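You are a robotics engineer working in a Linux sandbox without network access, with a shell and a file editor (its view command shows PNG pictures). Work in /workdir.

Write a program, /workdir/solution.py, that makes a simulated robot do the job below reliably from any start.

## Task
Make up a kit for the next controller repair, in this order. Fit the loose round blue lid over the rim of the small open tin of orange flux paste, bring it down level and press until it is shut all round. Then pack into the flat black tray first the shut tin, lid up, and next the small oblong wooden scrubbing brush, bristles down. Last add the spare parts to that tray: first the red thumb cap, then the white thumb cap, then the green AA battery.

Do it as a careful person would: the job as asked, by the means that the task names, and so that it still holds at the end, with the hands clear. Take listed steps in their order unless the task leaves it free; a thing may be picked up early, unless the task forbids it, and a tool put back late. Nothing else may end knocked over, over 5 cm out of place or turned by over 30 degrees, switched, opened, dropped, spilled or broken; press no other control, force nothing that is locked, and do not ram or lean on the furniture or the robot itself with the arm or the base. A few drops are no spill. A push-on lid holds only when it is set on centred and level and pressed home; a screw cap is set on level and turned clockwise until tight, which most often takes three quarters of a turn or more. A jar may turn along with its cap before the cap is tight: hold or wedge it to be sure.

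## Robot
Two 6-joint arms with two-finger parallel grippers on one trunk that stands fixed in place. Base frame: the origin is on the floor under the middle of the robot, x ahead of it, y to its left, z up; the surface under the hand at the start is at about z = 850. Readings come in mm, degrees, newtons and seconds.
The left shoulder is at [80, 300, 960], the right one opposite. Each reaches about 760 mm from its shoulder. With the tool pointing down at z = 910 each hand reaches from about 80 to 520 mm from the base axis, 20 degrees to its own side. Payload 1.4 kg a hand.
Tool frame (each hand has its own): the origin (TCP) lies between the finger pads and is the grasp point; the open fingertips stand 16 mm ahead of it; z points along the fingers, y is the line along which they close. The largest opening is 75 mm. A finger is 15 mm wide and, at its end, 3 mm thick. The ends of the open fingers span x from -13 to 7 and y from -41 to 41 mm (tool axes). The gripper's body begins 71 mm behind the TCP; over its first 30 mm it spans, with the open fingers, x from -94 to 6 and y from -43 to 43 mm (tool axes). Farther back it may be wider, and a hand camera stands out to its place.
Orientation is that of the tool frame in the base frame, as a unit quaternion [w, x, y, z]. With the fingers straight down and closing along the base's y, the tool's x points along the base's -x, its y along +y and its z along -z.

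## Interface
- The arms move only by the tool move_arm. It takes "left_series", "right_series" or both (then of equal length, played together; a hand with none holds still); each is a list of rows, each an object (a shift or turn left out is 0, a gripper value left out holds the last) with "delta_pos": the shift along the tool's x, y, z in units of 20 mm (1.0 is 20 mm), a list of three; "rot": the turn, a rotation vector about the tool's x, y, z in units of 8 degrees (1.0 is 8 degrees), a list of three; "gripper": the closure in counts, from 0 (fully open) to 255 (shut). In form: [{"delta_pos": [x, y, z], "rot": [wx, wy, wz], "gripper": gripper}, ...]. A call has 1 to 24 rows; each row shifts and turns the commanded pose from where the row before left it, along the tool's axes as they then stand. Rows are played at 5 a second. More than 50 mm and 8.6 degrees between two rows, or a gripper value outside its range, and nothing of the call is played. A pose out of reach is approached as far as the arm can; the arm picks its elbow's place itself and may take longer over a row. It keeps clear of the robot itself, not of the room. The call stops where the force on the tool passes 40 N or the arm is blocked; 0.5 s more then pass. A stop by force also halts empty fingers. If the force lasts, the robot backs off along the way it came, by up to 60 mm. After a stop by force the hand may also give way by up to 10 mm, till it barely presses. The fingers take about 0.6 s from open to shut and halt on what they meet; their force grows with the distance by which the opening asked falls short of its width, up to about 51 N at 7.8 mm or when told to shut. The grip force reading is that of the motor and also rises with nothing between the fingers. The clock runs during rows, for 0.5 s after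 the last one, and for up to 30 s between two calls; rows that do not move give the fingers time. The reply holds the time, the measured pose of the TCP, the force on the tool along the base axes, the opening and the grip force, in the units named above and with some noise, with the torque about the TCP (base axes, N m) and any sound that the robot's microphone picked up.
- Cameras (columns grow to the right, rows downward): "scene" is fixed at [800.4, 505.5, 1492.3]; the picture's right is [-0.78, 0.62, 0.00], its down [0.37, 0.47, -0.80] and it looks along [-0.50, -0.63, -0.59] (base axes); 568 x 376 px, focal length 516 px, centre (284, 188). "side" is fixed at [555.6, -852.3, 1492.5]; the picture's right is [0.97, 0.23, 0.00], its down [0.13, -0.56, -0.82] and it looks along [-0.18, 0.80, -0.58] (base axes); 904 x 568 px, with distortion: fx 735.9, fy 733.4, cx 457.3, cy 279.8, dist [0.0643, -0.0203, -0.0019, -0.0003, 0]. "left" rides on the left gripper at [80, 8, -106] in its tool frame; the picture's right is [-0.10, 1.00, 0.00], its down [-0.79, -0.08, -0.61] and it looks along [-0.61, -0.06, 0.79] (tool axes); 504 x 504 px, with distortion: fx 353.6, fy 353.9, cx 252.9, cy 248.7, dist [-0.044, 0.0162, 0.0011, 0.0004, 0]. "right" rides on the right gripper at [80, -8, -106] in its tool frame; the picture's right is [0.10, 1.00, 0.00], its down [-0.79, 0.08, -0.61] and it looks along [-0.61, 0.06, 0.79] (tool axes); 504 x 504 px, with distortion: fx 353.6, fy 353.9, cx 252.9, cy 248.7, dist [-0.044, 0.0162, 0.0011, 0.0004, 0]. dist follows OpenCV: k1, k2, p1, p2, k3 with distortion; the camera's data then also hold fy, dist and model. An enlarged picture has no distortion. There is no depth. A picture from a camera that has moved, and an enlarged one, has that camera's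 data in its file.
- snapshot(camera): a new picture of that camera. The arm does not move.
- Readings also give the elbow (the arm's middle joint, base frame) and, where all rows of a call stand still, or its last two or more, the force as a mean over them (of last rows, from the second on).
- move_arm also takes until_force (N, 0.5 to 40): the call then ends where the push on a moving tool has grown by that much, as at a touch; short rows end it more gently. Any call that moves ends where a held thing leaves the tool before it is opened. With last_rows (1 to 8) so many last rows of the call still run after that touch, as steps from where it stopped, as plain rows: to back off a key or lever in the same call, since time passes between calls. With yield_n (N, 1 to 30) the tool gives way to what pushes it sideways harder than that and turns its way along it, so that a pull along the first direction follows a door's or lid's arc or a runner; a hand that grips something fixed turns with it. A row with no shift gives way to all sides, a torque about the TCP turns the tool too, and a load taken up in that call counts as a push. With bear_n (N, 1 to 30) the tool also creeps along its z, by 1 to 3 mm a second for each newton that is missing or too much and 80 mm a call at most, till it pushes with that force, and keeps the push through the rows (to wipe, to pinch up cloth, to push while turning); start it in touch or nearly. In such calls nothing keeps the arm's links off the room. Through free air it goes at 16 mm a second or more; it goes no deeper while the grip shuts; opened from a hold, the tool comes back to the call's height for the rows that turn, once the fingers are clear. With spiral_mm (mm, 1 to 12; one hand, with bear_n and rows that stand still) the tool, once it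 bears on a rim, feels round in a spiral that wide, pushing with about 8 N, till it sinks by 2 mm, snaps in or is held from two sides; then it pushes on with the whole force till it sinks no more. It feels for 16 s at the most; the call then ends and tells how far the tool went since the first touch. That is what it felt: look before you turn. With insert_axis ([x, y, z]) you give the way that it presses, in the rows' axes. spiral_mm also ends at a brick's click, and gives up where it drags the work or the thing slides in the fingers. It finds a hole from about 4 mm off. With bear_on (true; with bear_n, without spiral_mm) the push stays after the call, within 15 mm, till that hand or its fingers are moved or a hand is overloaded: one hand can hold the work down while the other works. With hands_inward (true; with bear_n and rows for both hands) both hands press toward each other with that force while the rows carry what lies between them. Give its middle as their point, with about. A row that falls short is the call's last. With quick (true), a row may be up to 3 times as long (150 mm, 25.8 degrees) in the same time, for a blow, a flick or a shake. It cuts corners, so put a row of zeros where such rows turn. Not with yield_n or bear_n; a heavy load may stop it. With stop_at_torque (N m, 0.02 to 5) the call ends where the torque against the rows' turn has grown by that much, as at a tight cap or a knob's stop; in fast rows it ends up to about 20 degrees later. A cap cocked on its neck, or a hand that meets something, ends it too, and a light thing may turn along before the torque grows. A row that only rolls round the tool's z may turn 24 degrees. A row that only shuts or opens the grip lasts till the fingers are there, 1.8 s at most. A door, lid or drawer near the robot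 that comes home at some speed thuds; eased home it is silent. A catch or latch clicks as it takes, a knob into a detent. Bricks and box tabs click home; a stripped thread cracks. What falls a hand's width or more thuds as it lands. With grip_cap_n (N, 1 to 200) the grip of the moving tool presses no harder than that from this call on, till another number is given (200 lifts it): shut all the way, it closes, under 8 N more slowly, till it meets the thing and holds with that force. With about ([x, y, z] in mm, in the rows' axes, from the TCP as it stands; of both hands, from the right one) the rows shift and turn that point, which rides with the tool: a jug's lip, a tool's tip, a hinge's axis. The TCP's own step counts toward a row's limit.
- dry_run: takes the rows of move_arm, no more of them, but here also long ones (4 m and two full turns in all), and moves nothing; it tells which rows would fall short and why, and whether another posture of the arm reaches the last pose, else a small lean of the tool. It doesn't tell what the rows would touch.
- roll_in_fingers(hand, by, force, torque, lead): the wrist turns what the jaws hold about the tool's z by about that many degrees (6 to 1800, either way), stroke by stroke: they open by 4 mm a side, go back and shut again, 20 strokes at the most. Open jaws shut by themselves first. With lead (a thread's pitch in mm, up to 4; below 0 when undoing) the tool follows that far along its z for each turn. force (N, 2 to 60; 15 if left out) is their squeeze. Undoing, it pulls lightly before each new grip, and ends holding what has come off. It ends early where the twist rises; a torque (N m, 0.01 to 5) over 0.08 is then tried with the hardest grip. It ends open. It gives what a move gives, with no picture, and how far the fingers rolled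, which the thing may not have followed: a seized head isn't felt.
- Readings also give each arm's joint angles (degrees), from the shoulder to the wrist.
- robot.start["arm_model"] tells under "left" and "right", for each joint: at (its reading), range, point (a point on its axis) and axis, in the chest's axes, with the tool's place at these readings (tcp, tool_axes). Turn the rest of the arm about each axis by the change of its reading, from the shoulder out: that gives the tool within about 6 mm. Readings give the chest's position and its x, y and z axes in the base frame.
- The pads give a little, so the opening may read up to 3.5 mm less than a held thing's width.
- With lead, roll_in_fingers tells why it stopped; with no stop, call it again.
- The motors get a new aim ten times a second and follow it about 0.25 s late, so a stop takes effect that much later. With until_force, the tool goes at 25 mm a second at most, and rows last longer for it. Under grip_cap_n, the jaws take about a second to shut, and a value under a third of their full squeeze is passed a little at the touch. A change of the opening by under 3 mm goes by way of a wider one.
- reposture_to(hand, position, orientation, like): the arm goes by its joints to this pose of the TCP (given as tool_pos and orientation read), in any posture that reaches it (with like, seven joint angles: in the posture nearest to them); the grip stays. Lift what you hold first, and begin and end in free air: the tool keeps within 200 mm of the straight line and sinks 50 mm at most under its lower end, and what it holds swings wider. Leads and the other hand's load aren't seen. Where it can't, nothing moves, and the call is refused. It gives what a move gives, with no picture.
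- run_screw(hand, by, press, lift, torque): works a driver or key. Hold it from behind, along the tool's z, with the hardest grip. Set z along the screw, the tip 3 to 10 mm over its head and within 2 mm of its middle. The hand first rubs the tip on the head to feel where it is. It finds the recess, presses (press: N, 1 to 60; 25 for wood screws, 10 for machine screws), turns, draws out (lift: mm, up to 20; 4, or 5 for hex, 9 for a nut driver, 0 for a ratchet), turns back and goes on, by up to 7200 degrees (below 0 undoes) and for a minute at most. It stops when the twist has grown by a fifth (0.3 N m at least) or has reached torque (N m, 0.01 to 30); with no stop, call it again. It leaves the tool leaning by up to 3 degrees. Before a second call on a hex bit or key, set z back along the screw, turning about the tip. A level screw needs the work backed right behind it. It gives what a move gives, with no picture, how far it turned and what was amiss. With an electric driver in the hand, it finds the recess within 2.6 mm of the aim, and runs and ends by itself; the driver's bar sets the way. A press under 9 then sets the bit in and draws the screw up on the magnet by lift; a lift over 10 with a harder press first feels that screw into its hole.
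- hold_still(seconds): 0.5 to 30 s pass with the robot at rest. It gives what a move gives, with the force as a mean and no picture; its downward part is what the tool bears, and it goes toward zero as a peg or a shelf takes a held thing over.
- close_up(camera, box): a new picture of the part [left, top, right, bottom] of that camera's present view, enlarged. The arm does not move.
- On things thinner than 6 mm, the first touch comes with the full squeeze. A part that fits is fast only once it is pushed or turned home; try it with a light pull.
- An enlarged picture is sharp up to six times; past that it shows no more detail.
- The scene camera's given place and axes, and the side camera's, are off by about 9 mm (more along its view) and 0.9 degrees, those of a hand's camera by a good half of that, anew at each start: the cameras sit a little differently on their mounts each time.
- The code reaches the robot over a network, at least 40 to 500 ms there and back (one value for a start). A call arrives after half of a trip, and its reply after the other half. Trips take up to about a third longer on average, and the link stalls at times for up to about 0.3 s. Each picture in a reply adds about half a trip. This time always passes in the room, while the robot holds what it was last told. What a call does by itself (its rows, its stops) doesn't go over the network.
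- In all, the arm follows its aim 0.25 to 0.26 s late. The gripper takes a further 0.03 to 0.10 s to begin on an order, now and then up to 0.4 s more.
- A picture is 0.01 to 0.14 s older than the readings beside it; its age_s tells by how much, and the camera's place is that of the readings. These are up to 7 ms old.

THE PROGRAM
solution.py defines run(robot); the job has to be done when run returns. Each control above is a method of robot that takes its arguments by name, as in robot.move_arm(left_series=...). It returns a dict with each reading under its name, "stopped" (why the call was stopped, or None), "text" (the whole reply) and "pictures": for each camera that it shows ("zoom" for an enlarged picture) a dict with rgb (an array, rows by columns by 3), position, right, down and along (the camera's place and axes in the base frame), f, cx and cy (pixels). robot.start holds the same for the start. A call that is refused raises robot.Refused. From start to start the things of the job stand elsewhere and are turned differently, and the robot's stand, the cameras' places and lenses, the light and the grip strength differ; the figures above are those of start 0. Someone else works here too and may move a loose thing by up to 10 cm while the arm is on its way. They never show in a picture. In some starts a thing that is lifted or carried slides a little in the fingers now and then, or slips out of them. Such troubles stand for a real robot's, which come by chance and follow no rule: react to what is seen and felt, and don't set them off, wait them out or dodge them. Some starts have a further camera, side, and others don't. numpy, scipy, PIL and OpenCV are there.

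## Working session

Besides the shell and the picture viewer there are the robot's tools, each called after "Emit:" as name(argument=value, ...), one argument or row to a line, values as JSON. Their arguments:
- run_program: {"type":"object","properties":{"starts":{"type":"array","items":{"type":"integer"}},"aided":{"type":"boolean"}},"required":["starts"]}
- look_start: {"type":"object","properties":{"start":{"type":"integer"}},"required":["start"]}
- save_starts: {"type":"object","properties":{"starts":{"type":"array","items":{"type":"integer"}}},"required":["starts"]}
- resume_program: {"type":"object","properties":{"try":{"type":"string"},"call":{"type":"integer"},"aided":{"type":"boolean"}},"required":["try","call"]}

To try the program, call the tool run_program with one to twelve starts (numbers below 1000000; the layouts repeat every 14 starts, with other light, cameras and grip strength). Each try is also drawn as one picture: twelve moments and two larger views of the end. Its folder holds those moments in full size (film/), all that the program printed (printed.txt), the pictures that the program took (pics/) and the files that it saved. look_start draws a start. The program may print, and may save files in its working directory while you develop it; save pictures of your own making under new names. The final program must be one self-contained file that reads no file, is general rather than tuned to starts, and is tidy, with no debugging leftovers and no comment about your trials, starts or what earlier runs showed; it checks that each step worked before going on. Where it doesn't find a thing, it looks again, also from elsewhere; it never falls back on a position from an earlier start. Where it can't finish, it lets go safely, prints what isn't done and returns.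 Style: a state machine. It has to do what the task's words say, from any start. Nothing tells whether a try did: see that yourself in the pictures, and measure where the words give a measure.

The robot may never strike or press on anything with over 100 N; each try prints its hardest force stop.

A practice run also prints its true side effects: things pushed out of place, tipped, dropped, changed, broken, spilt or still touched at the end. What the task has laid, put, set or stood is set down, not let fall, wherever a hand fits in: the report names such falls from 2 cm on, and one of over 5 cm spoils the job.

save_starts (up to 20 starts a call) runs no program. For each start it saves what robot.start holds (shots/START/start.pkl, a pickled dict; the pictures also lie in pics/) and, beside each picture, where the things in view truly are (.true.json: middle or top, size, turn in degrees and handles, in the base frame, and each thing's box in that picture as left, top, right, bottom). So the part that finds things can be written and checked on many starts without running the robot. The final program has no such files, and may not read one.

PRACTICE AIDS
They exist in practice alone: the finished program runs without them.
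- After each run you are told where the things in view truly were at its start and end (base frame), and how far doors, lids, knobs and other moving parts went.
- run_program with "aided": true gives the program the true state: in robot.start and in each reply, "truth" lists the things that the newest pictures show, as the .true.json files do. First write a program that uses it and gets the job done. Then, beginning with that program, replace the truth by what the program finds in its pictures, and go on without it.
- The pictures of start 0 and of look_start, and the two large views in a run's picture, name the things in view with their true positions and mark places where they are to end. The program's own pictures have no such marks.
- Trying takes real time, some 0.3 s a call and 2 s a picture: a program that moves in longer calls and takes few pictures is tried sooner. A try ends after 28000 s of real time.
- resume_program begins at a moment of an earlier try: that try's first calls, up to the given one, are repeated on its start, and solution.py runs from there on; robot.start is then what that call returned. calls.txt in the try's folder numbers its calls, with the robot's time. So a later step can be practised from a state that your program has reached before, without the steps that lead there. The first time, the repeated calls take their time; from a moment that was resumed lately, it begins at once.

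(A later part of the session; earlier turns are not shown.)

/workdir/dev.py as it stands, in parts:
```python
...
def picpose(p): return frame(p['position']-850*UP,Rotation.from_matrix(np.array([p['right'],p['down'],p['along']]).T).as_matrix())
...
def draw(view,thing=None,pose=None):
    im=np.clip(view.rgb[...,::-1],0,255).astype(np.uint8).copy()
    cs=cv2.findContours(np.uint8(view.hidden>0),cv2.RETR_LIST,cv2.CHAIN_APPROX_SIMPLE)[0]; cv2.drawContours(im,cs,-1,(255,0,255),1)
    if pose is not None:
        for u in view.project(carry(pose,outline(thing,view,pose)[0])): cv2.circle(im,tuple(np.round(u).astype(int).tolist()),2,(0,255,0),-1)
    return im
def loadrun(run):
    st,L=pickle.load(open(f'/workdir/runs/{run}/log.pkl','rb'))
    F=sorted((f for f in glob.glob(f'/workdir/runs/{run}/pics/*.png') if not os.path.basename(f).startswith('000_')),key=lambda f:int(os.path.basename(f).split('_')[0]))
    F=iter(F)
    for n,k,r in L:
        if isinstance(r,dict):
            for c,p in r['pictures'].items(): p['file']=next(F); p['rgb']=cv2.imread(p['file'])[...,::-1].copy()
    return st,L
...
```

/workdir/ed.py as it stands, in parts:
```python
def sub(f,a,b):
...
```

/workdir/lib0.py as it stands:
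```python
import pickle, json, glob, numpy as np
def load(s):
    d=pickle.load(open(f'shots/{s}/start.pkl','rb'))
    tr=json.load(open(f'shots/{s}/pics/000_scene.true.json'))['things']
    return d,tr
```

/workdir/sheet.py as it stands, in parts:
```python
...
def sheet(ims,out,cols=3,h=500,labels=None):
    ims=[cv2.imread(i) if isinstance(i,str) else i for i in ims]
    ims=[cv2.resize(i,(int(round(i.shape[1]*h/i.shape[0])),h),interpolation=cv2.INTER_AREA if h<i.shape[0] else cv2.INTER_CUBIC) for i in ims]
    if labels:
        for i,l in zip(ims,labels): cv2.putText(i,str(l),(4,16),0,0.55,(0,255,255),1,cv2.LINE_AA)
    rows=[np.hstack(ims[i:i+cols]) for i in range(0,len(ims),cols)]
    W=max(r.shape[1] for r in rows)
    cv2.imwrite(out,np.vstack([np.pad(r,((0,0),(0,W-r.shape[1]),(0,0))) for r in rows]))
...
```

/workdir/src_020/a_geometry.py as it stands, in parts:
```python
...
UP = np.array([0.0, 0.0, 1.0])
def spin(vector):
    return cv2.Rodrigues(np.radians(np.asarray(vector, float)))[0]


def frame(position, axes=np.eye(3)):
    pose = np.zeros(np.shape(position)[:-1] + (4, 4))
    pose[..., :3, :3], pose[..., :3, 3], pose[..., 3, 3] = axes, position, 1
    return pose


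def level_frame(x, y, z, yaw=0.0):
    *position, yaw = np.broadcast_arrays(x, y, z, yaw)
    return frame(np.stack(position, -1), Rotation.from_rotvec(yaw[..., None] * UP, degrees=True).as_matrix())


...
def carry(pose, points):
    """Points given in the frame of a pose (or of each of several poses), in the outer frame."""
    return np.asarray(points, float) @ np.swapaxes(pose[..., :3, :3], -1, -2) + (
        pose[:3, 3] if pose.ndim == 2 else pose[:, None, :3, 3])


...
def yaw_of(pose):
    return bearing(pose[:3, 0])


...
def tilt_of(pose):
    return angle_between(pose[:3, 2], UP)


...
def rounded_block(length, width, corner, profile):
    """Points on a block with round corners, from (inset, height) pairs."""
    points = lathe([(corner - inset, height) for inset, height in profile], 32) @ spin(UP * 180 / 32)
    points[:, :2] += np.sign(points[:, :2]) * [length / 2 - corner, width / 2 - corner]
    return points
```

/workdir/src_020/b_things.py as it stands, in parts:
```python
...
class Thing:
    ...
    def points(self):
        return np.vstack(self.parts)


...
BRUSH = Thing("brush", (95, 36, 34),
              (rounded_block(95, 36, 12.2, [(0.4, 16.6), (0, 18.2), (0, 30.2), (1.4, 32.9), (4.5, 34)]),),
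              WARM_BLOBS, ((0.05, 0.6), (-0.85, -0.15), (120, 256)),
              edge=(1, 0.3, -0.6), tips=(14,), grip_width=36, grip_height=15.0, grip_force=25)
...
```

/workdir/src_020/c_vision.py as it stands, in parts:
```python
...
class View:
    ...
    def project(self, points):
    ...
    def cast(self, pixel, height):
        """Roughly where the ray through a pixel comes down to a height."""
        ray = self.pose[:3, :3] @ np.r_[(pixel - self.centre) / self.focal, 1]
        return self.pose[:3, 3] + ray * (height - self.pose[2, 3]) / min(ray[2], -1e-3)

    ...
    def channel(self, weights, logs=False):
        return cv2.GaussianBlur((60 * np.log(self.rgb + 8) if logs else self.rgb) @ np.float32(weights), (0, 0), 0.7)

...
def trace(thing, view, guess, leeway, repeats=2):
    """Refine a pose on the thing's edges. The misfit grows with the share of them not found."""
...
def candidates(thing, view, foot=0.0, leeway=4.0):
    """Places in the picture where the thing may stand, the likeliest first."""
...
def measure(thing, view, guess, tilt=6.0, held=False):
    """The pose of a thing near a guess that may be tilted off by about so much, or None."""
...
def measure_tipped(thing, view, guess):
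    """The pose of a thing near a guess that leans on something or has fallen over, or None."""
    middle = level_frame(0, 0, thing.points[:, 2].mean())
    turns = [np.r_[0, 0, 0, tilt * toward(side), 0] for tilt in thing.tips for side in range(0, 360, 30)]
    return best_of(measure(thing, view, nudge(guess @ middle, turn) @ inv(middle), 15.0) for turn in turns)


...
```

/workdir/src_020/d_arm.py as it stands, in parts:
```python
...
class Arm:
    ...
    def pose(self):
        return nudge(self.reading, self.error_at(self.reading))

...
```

View /workdir/v/a.png

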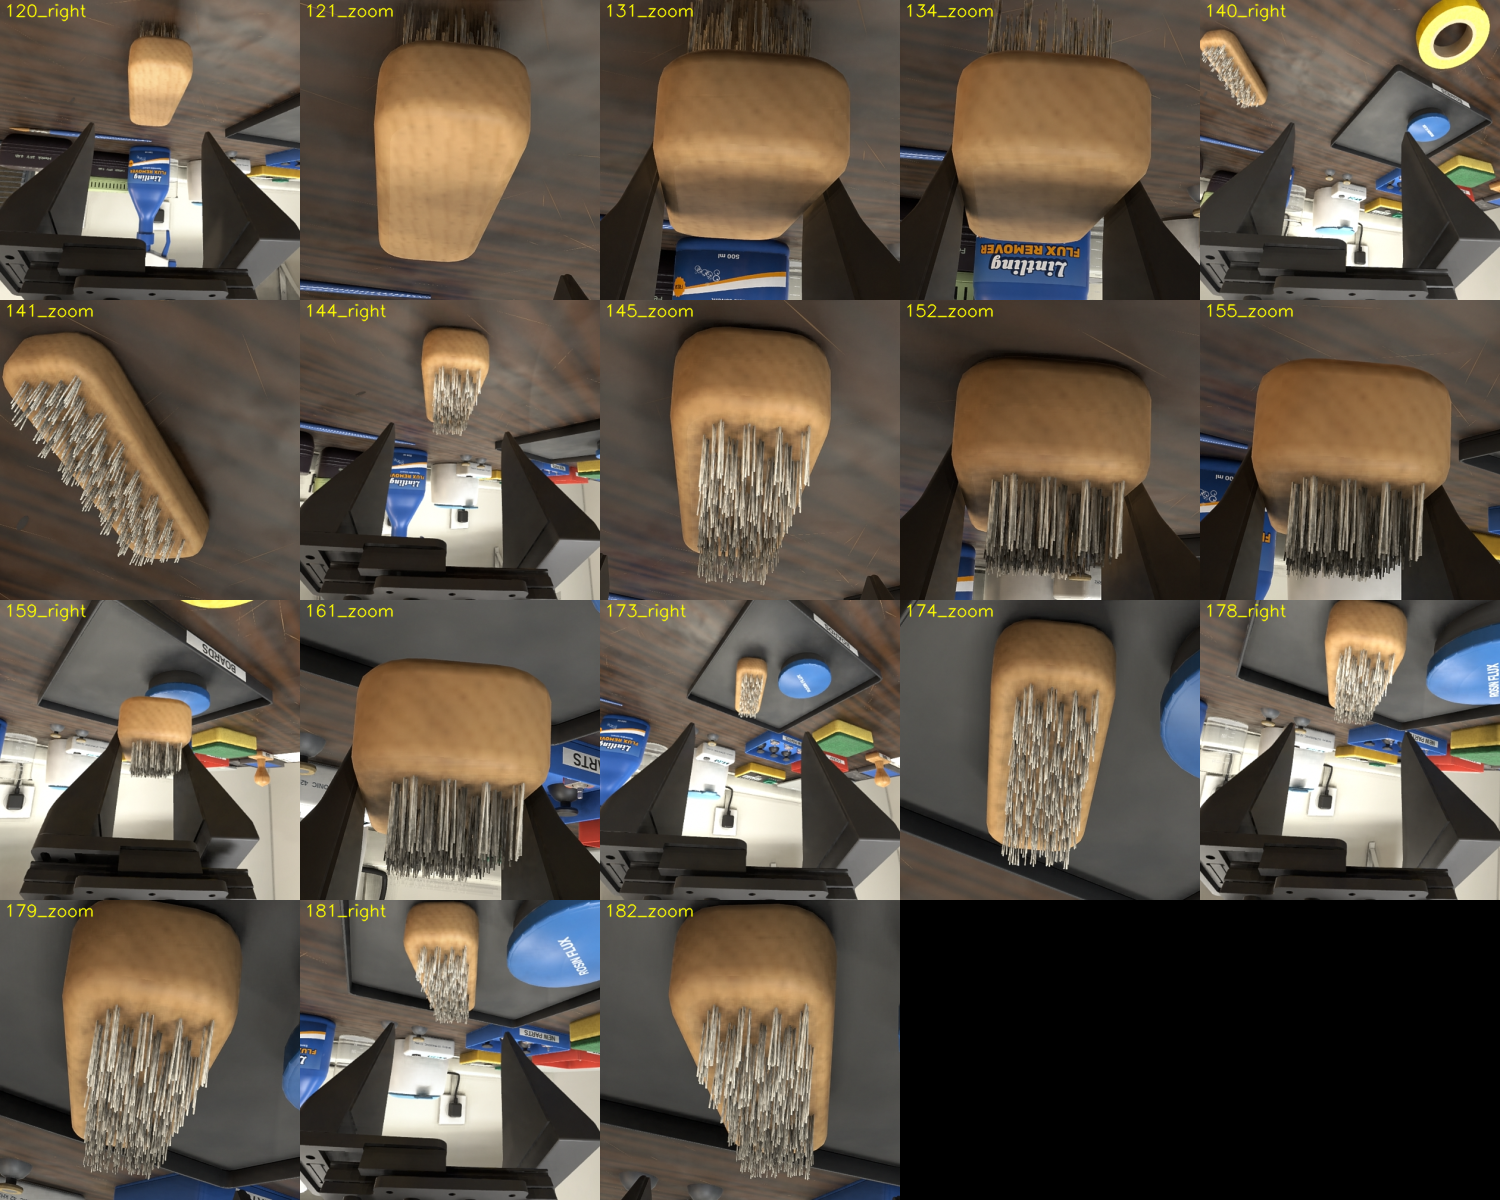

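```bash
cd /workdir && ls views | cut -c1-3 | sort | uniq -c; cat ed.py; cat sheet.py; cat e33.py; cat > e40.py <<'E'
# raw views of the brush from the forced-drop runs and from start 44
from dev import *
import json
out=[]
for run in ('020_start13','020_start7'):
    st,L=loadrun(run); T=None
    for i,(n,k,r) in enumerate(L):
        if not isinstance(r,dict): continue
        t=[t for t in r.get('truth',[]) if t['name']=='board brush']
        if n=='close_up' and t and t[0].get('tilt',0)>30: print(run,i+1,k['camera'],os.path.basename(r['pictures']['zoom']['file']),r[k['camera']+'_grip_width'],{a:t[0][a] for a in t[0] if a not in('name','n','box')})
E
python3 e40.py | cut -c1-250 | head -70
```

```text
      8 016
     12 017
     12 018
      8 019
def sub(f,a,b):
    f='/workdir/src/'+{'a':'a_geometry','b':'b_things','c':'c_vision','d':'d_arm','e':'e_plan','f':'f_bench','g':'g_job','z':'z_dev'}[f]+'.py'
    s=open(f).read()
    if isinstance(a,tuple):
        i=s.index(a[0]); j=s.index(a[1],i+1) if a[1] else len(s); s=s[:i]+b+s[j:]
    else:
        assert s.count(a)==1,(f,a,s.count(a)); s=s.replace(a,b)
    open(f,'w').write(s)
import sys,cv2,numpy as np
def sheet(ims,out,cols=3,h=500,labels=None):
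    ims=[cv2.imread(i) if isinstance(i,str) else i for i in ims]
    ims=[cv2.resize(i,(int(round(i.shape[1]*h/i.shape[0])),h),interpolation=cv2.INTER_AREA if h<i.shape[0] else cv2.INTER_CUBIC) for i in ims]
    if labels:
        for i,l in zip(ims,labels): cv2.putText(i,str(l),(4,16),0,0.55,(0,255,255),1,cv2.LINE_AA)
    rows=[np.hstack(ims[i:i+cols]) for i in range(0,len(ims),cols)]
    W=max(r.shape[1] for r in rows)
    cv2.imwrite(out,np.vstack([np.pad(r,((0,0),(0,W-r.shape[1]),(0,0))) for r in rows]))
if __name__=='__main__':
    sheet(sys.argv[4:],sys.argv[1],int(sys.argv[2]),int(sys.argv[3]),[a.split('/')[-1][:-4] for a in sys.argv[4:]])
from dev import *
th=BYNAME[sys.argv[1]]; rows=[]
for r in records(*sys.argv[2:]):
    if r['who']=='examine' and r['thing']==th.name and norm(r['guess'][:2,3]-r['truth'][th.name]['centre'][:2])<40:
        v=view_of(r); s=trace(th,v,r['guess'],[99,99,12,6,6,30 if th.oblong else 6]); rows.append((s.misfit if s else 9,r,s))
rows.sort(key=lambda x:-x[0]); print(len(rows),[round(float(x[0]),1) for x in rows[:25]])
sheet([draw(view_of(r),th,s and s.pose) for m,r,s in rows[:8]],'v/a.png',4,330,[label(r)+f" {r['state'][:4]} {m:.1f}" for m,r,s in rows[:8]])Traceback (most recent call last):
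  File "/workdir/e40.py", line 10, in <module>
    if n=='close_up' and t and t[0].get('tilt',0)>30: print(run,i+1,k['camera'],os.path.basename(r['pictures']['zoom']['file']),r[k['camera']+'_grip_width'],{a:t[0][a] for a in t[0] if a not in('name','n','box')})
                                                                                                                                ~^^^^^^^^^^^^^^^^^^^^^^^^^^^
KeyError: 'right_grip_width'
```

```bash
cd /workdir && sed -i "s/r\[k\['camera'\]+'_grip_width'\],//" e40.py && python3 e40.py | cut -c1-200 | head -70; cat runs/021_start44/pics/141_zoom.json
```

```text
020_start13 117 right 145_zoom.png {'centre': [576.0, -85.0, 870.0], 'size': [95.0, 36.0, 34.0], 'yaw': -8.0, 'tilt': 90, 'foot_top_z': [852.0, 888.0]}
020_start13 120 right 149_zoom.png {'centre': [576.0, -85.0, 870.0], 'size': [95.0, 36.0, 34.0], 'yaw': -8.0, 'tilt': 90, 'foot_top_z': [852.0, 888.0]}
020_start13 123 right 152_zoom.png {'centre': [576.0, -85.0, 870.0], 'size': [95.0, 36.0, 34.0], 'yaw': -8.0, 'tilt': 90, 'foot_top_z': [852.0, 888.0]}
020_start13 128 left 158_zoom.png {'centre': [576.0, -85.0, 870.0], 'size': [95.0, 36.0, 34.0], 'yaw': -8.0, 'tilt': 90, 'foot_top_z': [852.0, 888.0]}
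020_start13 132 left 163_zoom.png {'centre': [576.0, -85.0, 870.0], 'size': [95.0, 36.0, 34.0], 'yaw': -8.0, 'tilt': 90, 'foot_top_z': [852.0, 888.0]}
020_start13 138 right 170_zoom.png {'centre': [576.0, -85.0, 870.0], 'size': [95.0, 36.0, 34.0], 'yaw': -8.0, 'tilt': 90, 'foot_top_z': [852.0, 888.0]}
020_start13 141 right 174_zoom.png {'centre': [576.0, -85.0, 870.0], 'size': [95.0, 36.0, 34.0], 'yaw': -8.0, 'tilt': 90, 'foot_top_z': [852.0, 888.0]}
020_start13 144 right 177_zoom.png {'centre': [576.0, -85.0, 870.0], 'size': [95.0, 36.0, 34.0], 'yaw': -8.0, 'tilt': 90, 'foot_top_z': [852.0, 888.0]}
020_start13 152 right 186_zoom.png {'centre': [579.0, -77.0, 870.0], 'size': [95.0, 36.0, 34.0], 'yaw': 13.0, 'tilt': 82, 'foot_top_z': [849.0, 890.0]}
020_start13 155 right 189_zoom.png {'centre': [579.0, -77.0, 912.0], 'size': [95.0, 36.0, 34.0], 'yaw': 14.0, 'tilt': 82, 'foot_top_z': [892.0, 933.0]}
020_start13 160 right 195_zoom.png {'centre': [663.0, -50.0, 908.0], 'size': [95.0, 36.0, 34.0], 'yaw': 37.0, 'tilt': 91, 'foot_top_z': [886.0, 931.0]}
020_start13 173 right 209_zoom.png {'centre': [669.0, -50.0, 870.0], 'size': [95.0, 36.0, 34.0], 'yaw': 37.0, 'tilt': 90, 'foot_top_z': [852.0, 888.0]}
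020_start13 178 left 215_zoom.png {'centre': [669.0, -50.0, 870.0], 'size': [95.0, 36.0, 34.0], 'yaw': 37.0, 'tilt': 90, 'foot_top_z': [852.0, 888.0]}
020_start13 182 left 219_zoom.png {'centre': [669.0, -50.0, 870.0], 'size': [95.0, 36.0, 34.0], 'yaw': 37.0, 'tilt': 90, 'foot_top_z': [852.0, 888.0]}
020_start13 188 left 226_zoom.png {'centre': [669.0, -50.0, 870.0], 'size': [95.0, 36.0, 34.0], 'yaw': 37.0, 'tilt': 90, 'foot_top_z': [852.0, 888.0]}
020_start13 195 left 233_zoom.png {'centre': [669.0, -50.0, 870.0], 'size': [95.0, 36.0, 34.0], 'yaw': 37.0, 'tilt': 90, 'foot_top_z': [852.0, 888.0]}
020_start13 198 left 237_zoom.png {'centre': [669.0, -50.0, 870.0], 'size': [95.0, 36.0, 34.0], 'yaw': 37.0, 'tilt': 90, 'foot_top_z': [852.0, 888.0]}
020_start13 203 left 242_zoom.png {'centre': [669.0, -50.0, 870.0], 'size': [95.0, 36.0, 34.0], 'yaw': 37.0, 'tilt': 90, 'foot_top_z': [852.0, 888.0]}
020_start13 216 left 256_zoom.png {'centre': [669.0, -50.0, 870.0], 'size': [95.0, 36.0, 34.0], 'yaw': 37.0, 'tilt': 90, 'foot_top_z': [852.0, 888.0]}
020_start13 219 left 259_zoom.png {'centre': [669.0, -50.0, 870.0], 'size': [95.0, 36.0, 34.0], 'yaw': 37.0, 'tilt': 90, 'foot_top_z': [852.0, 888.0]}
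020_start13 226 right 267_zoom.png {'centre': [669.0, -50.0, 870.0], 'size': [95.0, 36.0, 34.0], 'yaw': 37.0, 'tilt': 90, 'foot_top_z': [852.0, 888.0]}
020_start13 232 right 274_zoom.png {'centre': [669.0, -50.0, 870.0], 'size': [95.0, 36.0, 34.0], 'yaw': 37.0, 'tilt': 90, 'foot_top_z': [852.0, 888.0]}
020_start13 234 right 276_zoom.png {'centre': [669.0, -50.0, 870.0], 'size': [95.0, 36.0, 34.0], 'yaw': 37.0, 'tilt': 90, 'foot_top_z': [852.0, 888.0]}
020_start13 243 right 285_zoom.png {'centre': [669.0, -50.0, 870.0], 'size': [95.0, 36.0, 34.0], 'yaw': 37.0, 'tilt': 90, 'foot_top_z': [852.0, 888.0]}
020_start13 247 right 290_zoom.png {'centre': [669.0, -50.0, 870.0], 'size': [95.0, 36.0, 34.0], 'yaw': 37.0, 'tilt': 90, 'foot_top_z': [852.0, 888.0]}
020_start13 252 right 295_zoom.png {'centre': [669.0, -50.0, 870.0], 'size': [95.0, 36.0, 34.0], 'yaw': 37.0, 'tilt': 90, 'foot_top_z': [852.0, 888.0]}
020_start13 255 right 298_zoom.png {'centre': [669.0, -50.0, 870.0], 'size': [95.0, 36.0, 34.0], 'yaw': 37.0, 'tilt': 90, 'foot_top_z': [852.0, 888.0]}
020_start13 260 right 304_zoom.png {'centre': [669.0, -50.0, 870.0], 'size': [95.0, 36.0, 34.0], 'yaw': 37.0, 'tilt': 90, 'foot_top_z': [852.0, 888.0]}
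020_start13 270 right 314_zoom.png {'centre': [669.0, -50.0, 870.0], 'size': [95.0, 36.0, 34.0], 'yaw': 37.0, 'tilt': 90, 'foot_top_z': [852.0, 888.0]}
020_start13 274 left 319_zoom.png {'centre': [669.0, -50.0, 870.0], 'size': [95.0, 36.0, 34.0], 'yaw': 37.0, 'tilt': 90, 'foot_top_z': [852.0, 888.0]}
020_start13 278 left 323_zoom.png {'centre': [669.0, -50.0, 870.0], 'size': [95.0, 36.0, 34.0], 'yaw': 37.0, 'tilt': 90, 'foot_top_z': [852.0, 888.0]}
020_start13 284 left 329_zoom.png {'centre': [669.0, -50.0, 870.0], 'size': [95.0, 36.0, 34.0], 'yaw': 37.0, 'tilt': 90, 'foot_top_z': [852.0, 888.0]}
020_start13 287 left 332_zoom.png {'centre': [669.0, -50.0, 870.0], 'size': [95.0, 36.0, 34.0], 'yaw': 37.0, 'tilt': 90, 'foot_top_z': [852.0, 888.0]}
020_start13 291 left 337_zoom.png {'centre': [669.0, -50.0, 870.0], 'size': [95.0, 36.0, 34.0], 'yaw': 37.0, 'tilt': 90, 'foot_top_z': [852.0, 888.0]}
020_start13 305 left 351_zoom.png {'centre': [669.0, -51.0, 870.0], 'size': [95.0, 36.0, 34.0], 'yaw': 37.0, 'tilt': 90, 'foot_top_z': [852.0, 888.0]}
020_start13 307 left 353_zoom.png {'centre': [669.0, -51.0, 870.0], 'size': [95.0, 36.0, 34.0], 'yaw': 37.0, 'tilt': 90, 'foot_top_z': [852.0, 888.0]}
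020_start13 311 left 358_zoom.png {'centre': [669.0, -51.0, 870.0], 'size': [95.0, 36.0, 34.0], 'yaw': 37.0, 'tilt': 90, 'foot_top_z': [852.0, 888.0]}
020_start13 315 left 362_zoom.png {'centre': [669.0, -51.0, 870.0], 'size': [95.0, 36.0, 34.0], 'yaw': 37.0, 'tilt': 90, 'foot_top_z': [852.0, 888.0]}
020_start13 318 left 365_zoom.png {'centre': [669.0, -51.0, 870.0], 'size': [95.0, 36.0, 34.0], 'yaw': 37.0, 'tilt': 90, 'foot_top_z': [852.0, 888.0]}
020_start13 321 left 368_zoom.png {'centre': [669.0, -51.0, 870.0], 'size': [95.0, 36.0, 34.0], 'yaw': 37.0, 'tilt': 90, 'foot_top_z': [852.0, 888.0]}
020_start7 215 right 252_zoom.png {'centre': [569.0, 23.0, 869.0], 'size': [95.0, 36.0, 34.0], 'yaw': 67.0, 'tilt': 77, 'foot_top_z': [848.0, 891.0]}
020_start7 219 right 256_zoom.png {'centre': [569.0, 23.0, 869.0], 'size': [95.0, 36.0, 34.0], 'yaw': 67.0, 'tilt': 77, 'foot_top_z': [848.0, 891.0]}
020_start7 225 right 263_zoom.png {'centre': [569.0, 23.0, 869.0], 'size': [95.0, 36.0, 34.0], 'yaw': 67.0, 'tilt': 77, 'foot_top_z': [848.0, 891.0]}
020_start7 234 right 273_zoom.png {'centre': [570.0, 22.0, 869.0], 'size': [95.0, 36.0, 34.0], 'yaw': 57.0, 'tilt': 77, 'foot_top_z': [848.0, 891.0]}
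020_start7 237 right 276_zoom.png {'centre': [557.0, 16.0, 919.0], 'size': [95.0, 36.0, 34.0], 'yaw': 57.0, 'tilt': 77, 'foot_top_z': [898.0, 941.0]}
020_start7 242 right 281_zoom.png {'centre': [570.0, -14.0, 923.0], 'size': [95.0, 36.0, 34.0], 'yaw': 28.0, 'tilt': 90, 'foot_top_z': [898.0, 948.0]}
020_start7 252 right 292_zoom.png {'centre': [576.0, -14.0, 870.0], 'size': [95.0, 36.0, 34.0], 'yaw': 32.0, 'tilt': 90, 'foot_top_z': [852.0, 888.0]}
020_start7 256 right 296_zoom.png {'centre': [576.0, -14.0, 870.0], 'size': [95.0, 36.0, 34.0], 'yaw': 32.0, 'tilt': 90, 'foot_top_z': [852.0, 888.0]}
020_start7 260 right 300_zoom.png {'centre': [576.0, -14.0, 870.0], 'size': [95.0, 36.0, 34.0], 'yaw': 32.0, 'tilt': 90, 'foot_top_z': [852.0, 888.0]}
020_start7 261 right 301_zoom.png {'centre': [576.0, -14.0, 870.0], 'size': [95.0, 36.0, 34.0], 'yaw': 32.0, 'tilt': 90, 'foot_top_z': [852.0, 888.0]}
020_start7 262 right 303_zoom.png {'centre': [576.0, -14.0, 870.0], 'size': [95.0, 36.0, 34.0], 'yaw': 32.0, 'tilt': 90, 'foot_top_z': [852.0, 888.0]}
020_start7 265 right 306_zoom.png {'centre': [576.0, -14.0, 870.0], 'size': [95.0, 36.0, 34.0], 'yaw': 32.0, 'tilt': 90, 'foot_top_z': [852.0, 888.0]}
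020_start7 270 right 311_zoom.png {'centre': [576.0, -14.0, 870.0], 'size': [95.0, 36.0, 34.0], 'yaw': 32.0, 'tilt': 90, 'foot_top_z': [852.0, 888.0]}
020_start7 271 right 312_zoom.png {'centre': [576.0, -14.0, 870.0], 'size': [95.0, 36.0, 34.0], 'yaw': 32.0, 'tilt': 90, 'foot_top_z': [852.0, 888.0]}
020_start7 274 right 315_zoom.png {'centre': [576.0, -14.0, 870.0], 'size': [95.0, 36.0, 34.0], 'yaw': 32.0, 'tilt': 90, 'foot_top_z': [852.0, 888.0]}
020_start7 275 right 316_zoom.png {'centre': [576.0, -14.0, 870.0], 'size': [95.0, 36.0, 34.0], 'yaw': 32.0, 'tilt': 90, 'foot_top_z': [852.0, 888.0]}
020_start7 278 right 320_zoom.png {'centre': [576.0, -14.0, 870.0], 'size': [95.0, 36.0, 34.0], 'yaw': 32.0, 'tilt': 90, 'foot_top_z': [852.0, 888.0]}
020_start7 279 right 321_zoom.png {'centre': [576.0, -14.0, 870.0], 'size': [95.0, 36.0, 34.0], 'yaw': 32.0, 'tilt': 90, 'foot_top_z': [852.0, 888.0]}
020_start7 284 right 326_zoom.png {'centre': [575.0, -10.0, 870.0], 'size': [95.0, 36.0, 34.0], 'yaw': 31.0, 'tilt': 82, 'foot_top_z': [849.0, 890.0]}
020_start7 287 right 329_zoom.png {'centre': [575.0, -11.0, 917.0], 'size': [95.0, 36.0, 34.0], 'yaw': 31.0, 'tilt': 82, 'foot_top_z': [896.0, 937.0]}
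020_start7 293 right 335_zoom.png {'centre': [627.0, -14.0, 917.0], 'size': [95.0, 36.0, 34.0], 'yaw': 25.0, 'tilt': 90, 'foot_top_z': [899.0, 935.0]}
020_start7 306 right 349_zoom.png {'centre': [631.0, -13.0, 870.0], 'size': [95.0, 36.0, 34.0], 'yaw': 25.0, 'tilt': 90, 'foot_top_z': [852.0, 888.0]}
020_start7 311 right 354_zoom.png {'centre': [631.0, -13.0, 870.0], 'size': [95.0, 36.0, 34.0], 'yaw': 25.0, 'tilt': 90, 'foot_top_z': [852.0, 888.0]}
020_start7 312 right 355_zoom.png {'centre': [631.0, -13.0, 870.0], 'size': [95.0, 36.0, 34.0], 'yaw': 25.0, 'tilt': 90, 'foot_top_z': [852.0, 888.0]}
020_start7 315 right 359_zoom.png {'centre': [631.0, -13.0, 870.0], 'size': [95.0, 36.0, 34.0], 'yaw': 25.0, 'tilt': 90, 'foot_top_z': [852.0, 888.0]}
020_start7 316 right 360_zoom.png {'centre': [631.0, -13.0, 870.0], 'size': [95.0, 36.0, 34.0], 'yaw': 25.0, 'tilt': 90, 'foot_top_z': [852.0, 888.0]}
020_start7 320 right 364_zoom.png {'centre': [631.0, -13.0, 870.0], 'size': [95.0, 36.0, 34.0], 'yaw': 25.0, 'tilt': 90, 'foot_top_z': [852.0, 888.0]}
020_start7 323 right 367_zoom.png {'centre': [631.0, -13.0, 870.0], 'size': [95.0, 36.0, 34.0], 'yaw': 25.0, 'tilt': 90, 'foot_top_z': [852.0, 888.0]}
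020_start7 324 right 368_zoom.png {'centre': [631.0, -13.0, 870.0], 'size': [95.0, 36.0, 34.0], 'yaw': 25.0, 'tilt': 90, 'foot_top_z': [852.0, 888.0]}
020_start7 327 right 371_zoom.png {'centre': [631.0, -13.0, 870.0], 'size': [95.0, 36.0, 34.0], 'yaw': 25.0, 'tilt': 90, 'foot_top_z': [852.0, 888.0]}
{"position": [370.7, -177.0, 1063.5], "right": [-0.5366, 0.8401, -0.0793], "down": [0.4199, 0.3474, 0.8384], "along": [0.732, 0.4165, -0.5392], "f": 1016.5, "cx": 754.7, "cy": 641.9, "age_s": 0.099}
```

```bash
cd /workdir && python3 - <<'E'
from ed import sub
sub('b','''LID_SEAT = 14.0 ''','''BRISTLES = rounded_block(80, 26, 3, [(0, 0), (0, 16)])
LID_SEAT = 14.0 ''')
sub('c','''    def hide(self, points, margin):
        """Mark what lies behind a convex body as not to be seen."""
        hull = cv2.convexHull(np.clip(self.project(points), -2e4, 2e4).round().astype(np.int32))
        cv2.fillConvexPoly(self.hidden, hull, 1.0)
        cv2.polylines(self.hidden, [hull], True, 1.0, 1 + int(2 * margin * min(map(self.scale, points))))
''','''    def mask_of(self, points, margin=0.0):
        """The part of the picture that a convex body covers."""
        hull = cv2.convexHull(np.clip(self.project(points), -2e4, 2e4).round().astype(np.int32))
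        mask = cv2.fillConvexPoly(np.zeros_like(self.hidden), hull, 1.0)
        return cv2.polylines(mask, [hull], True, 1.0, 1 + int(2 * margin * min(map(self.scale, points))))

    def hide(self, points, margin):
        self.hidden = np.maximum(self.hidden, self.mask_of(points, margin))
''')
sub('c','''def find_tray(view''','''def bristle_evidence(view, pose):
    """How much fine bright strands in a picture speak for, or against, the brush lying at a pose."""
    scale = view.scale(pose[:3, 3])
    strands = cv2.morphologyEx(view.channel((0, 0, 1), logs=True), cv2.MORPH_TOPHAT, disc(2.5 * scale))
    bristly = np.clip(cv2.GaussianBlur(strands, (0, 0), scale) / 8 - 1, -0.5, 1)
    wood, tuft = (view.mask_of(carry(pose, points)) for points in (BRUSH.points, BRISTLES))
    if carry(inv(pose), view.pose[:3, 3])[2] > BRISTLES[:, 2].max():
        tuft *= 1 - wood
    return (bristly * tuft * (1 - view.hidden)).sum() / max(wood.sum(), 1)


def measure_brush(view, guess):
    """The pose of the brush near a guess, on its bristles, on either side or on its back, or None."""
    wood = BRUSH.points.mean(0)
    pixel = view.project(carry(guess, wood))
    guesses = [level_frame(*view.cast(pixel, height), yaw_of(guess)) @ inv(frame(wood, spin([-roll, 0, 0])))
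               for roll, height in ((0, 26), (90, 19), (-90, 19), (180, 10))]
    sightings = [measure(BRUSH, view, pose) or measure_tipped(BRUSH, view, pose) for pose in guesses]
    return min(filter(None, sightings), default=None,
               key=lambda sighting: sighting.misfit - 4 * bristle_evidence(view, sighting.pose))


def find_tray(view''')
sub('c','''    kernel = cv2.getStructuringElement(cv2.MORPH_ELLIPSE, (min(int(width * scale), 60) | 1,) * 2)
''','')
sub('c','cv2.morphologyEx(mask, operation, kernel)','cv2.morphologyEx(mask, operation, disc(width * scale))')
sub('c','''class View:''','''def disc(width):
    return cv2.getStructuringElement(cv2.MORPH_ELLIPSE, (min(int(width), 60) | 1,) * 2)


class View:''')
E
cat > e41.py <<'E'
# tipped-brush test set from raw pictures
from dev import *
import json,time
def raw(f):
    p=json.load(open(f[:-4]+'.json')); p['rgb']=cv2.imread(f)[...,::-1]; p['position']=np.array(p['position']); return View(p,picpose(p))
SET={'021_start44':[141,145,174,179,182,212,223,233,246,249,255,260,267,300,304,328,337,343,350,359,362,403,409],
     '020_start13':[145,149,152,158,163,170,174,177,209,365],'020_start7':[252,256,263,292,296,300,306,311,315,320,349,354,359,364]}
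def cases():
    for run,ns in SET.items():
        for n in ns:
            s=[f for f in glob.glob(f'runs/{run}/pics/{n-1:03d}_*.png') if 'zoom' not in f]
            if s: yield f'{run[9:]}:{n}',raw(s[0]),raw(f'runs/{run}/pics/{n:03d}_zoom.png')
def hyps(view,guess):
    wood = BRUSH.points.mean(0)
    pixel = view.project(carry(guess, wood))
    guesses = [level_frame(*view.cast(pixel, height), yaw_of(guess)) @ inv(frame(wood, spin([-roll, 0, 0]))) for roll, height in ((0, 26), (90, 19), (-90, 19), (180, 10))]
    return [trace(BRUSH,view,g,[99,99,12,6,6,30]) for g in guesses]
def drawb(v,s):
    im=draw(v,BRUSH,s and s.pose)
    if s: cv2.polylines(im,[cv2.convexHull(v.project(carry(s.pose,BRISTLES)).astype(np.int32))],True,(0,0,255),2)
    return im
if __name__=='__main__':
    ims=[];lab=[]
    for name,snap,zoom in cases():
        c=candidates(BRUSH,snap,0,12)
        if not c: print(name,'no candidate'); ims.append(draw(zoom)); lab.append(name); continue
        H=hyps(zoom,c[0].pose); t=time.time(); s=measure_brush(zoom,c[0].pose)
        print(name,f'cand {c[0].misfit:.2f}',[h and f'{h.misfit:.2f}/{bristle_evidence(zoom,h.pose):.2f}' for h in H],s and f'tilt {tilt_of(s.pose):.0f} z {carry(s.pose,17*UP)[2]:.0f}',f'{time.time()-t:.1f}s')
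        ims.append(drawb(zoom,s)); lab.append(name)
    sheet(ims,'v/a.png',9,210,lab)
E
python3 e41.py
```

```text
44:141 cand 0.39 ['0.00/-0.06', '0.75/-0.30', '0.28/-0.03', '0.78/0.13'] tilt 2 z 11 0.1s
44:145 cand 0.53 ['0.48/-0.07', '0.97/-0.30', '0.95/-0.23', '0.16/0.32'] tilt 177 z 17 0.2s
44:174 cand 0.27 ['0.71/-0.04', '0.91/-0.15', '0.75/-0.21', '0.44/0.36'] tilt 177 z 21 0.1s
44:179 cand 0.52 ['0.22/-0.00', '0.82/-0.16', '0.63/-0.21', '1.03/0.38'] tilt 159 z 25 0.4s
44:182 cand 0.39 ['0.32/-0.00', '0.79/-0.17', '0.63/-0.19', '0.71/0.37'] tilt 175 z 23 0.1s
44:212 cand 0.26 ['0.36/-0.04', '0.48/-0.23', '0.48/-0.13', '0.36/0.23'] tilt 174 z 3 0.1s
44:223 cand 1.01 ['1.27/-0.12', '0.91/0.37', '1.11/-0.12', '1.31/0.21'] tilt 93 z 22 0.9s
44:233 cand 1.42 [None, None, None, None] None 0.1s
44:246 cand 0.44 ['1.31/-0.49', None, None, None] tilt 174 z 11 0.3s
44:249 cand 0.54 ['0.12/-0.10', '0.32/-0.26', '0.91/-0.09', '0.24/-0.04'] tilt 159 z 26 0.1s
44:255 cand 0.35 ['0.36/-0.05', '0.79/-0.25', '0.91/-0.17', '0.52/0.37'] tilt 175 z 20 0.1s
44:260 cand 0.37 ['1.11/-0.15', '1.15/-0.06', '0.91/-0.26', '1.27/0.14'] tilt 170 z 27 0.8s
44:267 cand 0.60 ['0.76/0.13', '0.68/-0.38', '0.75/-0.01', None] tilt 5 z 21 0.2s
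44:300 cand 0.27 ['0.04/-0.04', '0.63/-0.23', '0.63/-0.06', '0.36/0.27'] tilt 171 z 5 0.1s
44:304 cand 0.66 ['0.24/-0.04', '0.87/-0.21', '0.75/-0.23', '0.60/0.39'] tilt 178 z 22 0.1s
44:328 cand 0.28 ['0.36/-0.08', '0.79/-0.19', '0.52/-0.26', '0.20/0.22'] tilt 167 z -5 0.1s
44:337 cand 0.59 [None, '1.62/-0.01', '1.26/-0.33', '1.20/-0.36'] tilt 12 z 13 0.8s
44:343 cand 0.37 ['0.24/-0.15', '0.24/-0.22', '0.71/-0.04', '0.63/0.26'] tilt 172 z 32 0.1s
44:350 cand 0.64 ['0.73/-0.22', '1.43/-0.32', '0.97/-0.04', '1.35/-0.34'] tilt 90 z 14 0.5s
44:359 cand 0.85 ['0.36/-0.15', '1.19/-0.33', '1.71/-0.01', '0.48/-0.17'] tilt 2 z 19 0.6s
44:362 cand 0.40 ['0.48/-0.05', '0.60/0.09', '0.56/-0.15', '0.67/0.34'] tilt 178 z 21 0.1s
44:403 cand 0.35 ['0.40/-0.13', '0.60/-0.21', '0.56/-0.03', '0.40/0.25'] tilt 170 z 12 0.1s
44:409 cand 0.45 ['0.75/-0.02', '0.56/-0.29', '1.03/-0.34', '0.71/0.34'] tilt 175 z 22 0.4s
13:145 cand 0.46 ['0.75/0.00', '0.12/-0.28', '1.11/-0.10', '0.83/-0.21'] tilt 7 z 12 0.4s
13:149 cand 1.11 ['1.43/0.08', None, '1.43/0.40', '1.75/-0.27'] None 1.1s
13:152 cand 0.87 ['0.91/-0.03', '0.28/-0.29', '0.99/0.39', '1.51/-0.28'] tilt 88 z 25 0.4s
13:158 cand 0.79 ['0.76/0.00', '1.79/-0.18', '1.33/0.35', '1.35/-0.24'] tilt 94 z 24 0.8s
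13:163 cand 1.29 ['0.68/-0.06', '2.14/-0.14', None, '1.71/-0.24'] tilt 1 z 17 0.6s
13:170 cand 0.85 ['1.63/-0.01', None, '1.11/0.31', '1.59/-0.31'] tilt 80 z 24 1.0s
13:174 cand 0.46 ['0.48/-0.01', '0.91/-0.16', '1.19/0.31', '1.03/-0.24'] tilt 114 z 23 0.6s
13:177 cand 0.70 ['1.15/-0.06', '1.83/-0.05', '1.35/-0.35', '1.35/-0.28'] tilt 9 z 19 1.0s
13:209 cand 0.47 ['0.91/-0.01', '0.99/0.33', '0.52/-0.24', '0.95/-0.15'] tilt 99 z 20 0.1s
13:365 cand 0.62 ['0.67/0.25', '0.20/0.50', '1.27/-0.08', '1.11/-0.38'] tilt 92 z 11 0.6s
7:252 cand 0.46 ['1.11/-0.04', '0.00/-0.38', '1.53/-0.13', '1.39/-0.23'] tilt 77 z 34 0.8s
7:256 no candidate
7:263 cand 0.80 [None, None, None, None] None 0.0s
7:292 cand 1.04 ['1.55/-0.03', '0.36/-0.37', '0.40/0.32', '0.52/-0.05'] tilt 92 z 22 0.4s
7:296 cand 1.14 ['1.19/-0.03', '1.59/-0.25', '1.47/-0.18', '1.35/-0.28'] tilt 11 z 12 0.8s
7:300 cand 0.77 ['0.82/-0.05', '1.07/-0.21', '1.02/-0.04', None] tilt 90 z 22 0.6s
7:306 cand 0.55 ['1.11/-0.04', '1.03/-0.35', '1.13/-0.06', '1.27/-0.14'] tilt 154 z 11 1.0s
7:311 cand 0.28 ['0.89/-0.26', '1.14/-0.25', '1.03/-0.06', None] tilt 5 z 23 0.5s
7:315 cand 0.48 ['0.11/-0.31', None, None, None] tilt 86 z 24 0.2s
7:320 cand 0.44 ['0.08/-0.41', None, '1.07/-0.25', None] tilt 85 z 25 0.3s
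7:349 cand 0.52 ['0.63/-0.03', '0.44/-0.34', '1.23/0.26', '0.67/-0.11'] tilt 85 z 28 0.4s
7:354 cand 0.40 [None, None, None, None] None 0.0s
7:359 cand 0.98 [None, None, None, None] None 0.0s
7:364 cand 0.94 [None, None, None, None] None 0.0s
```

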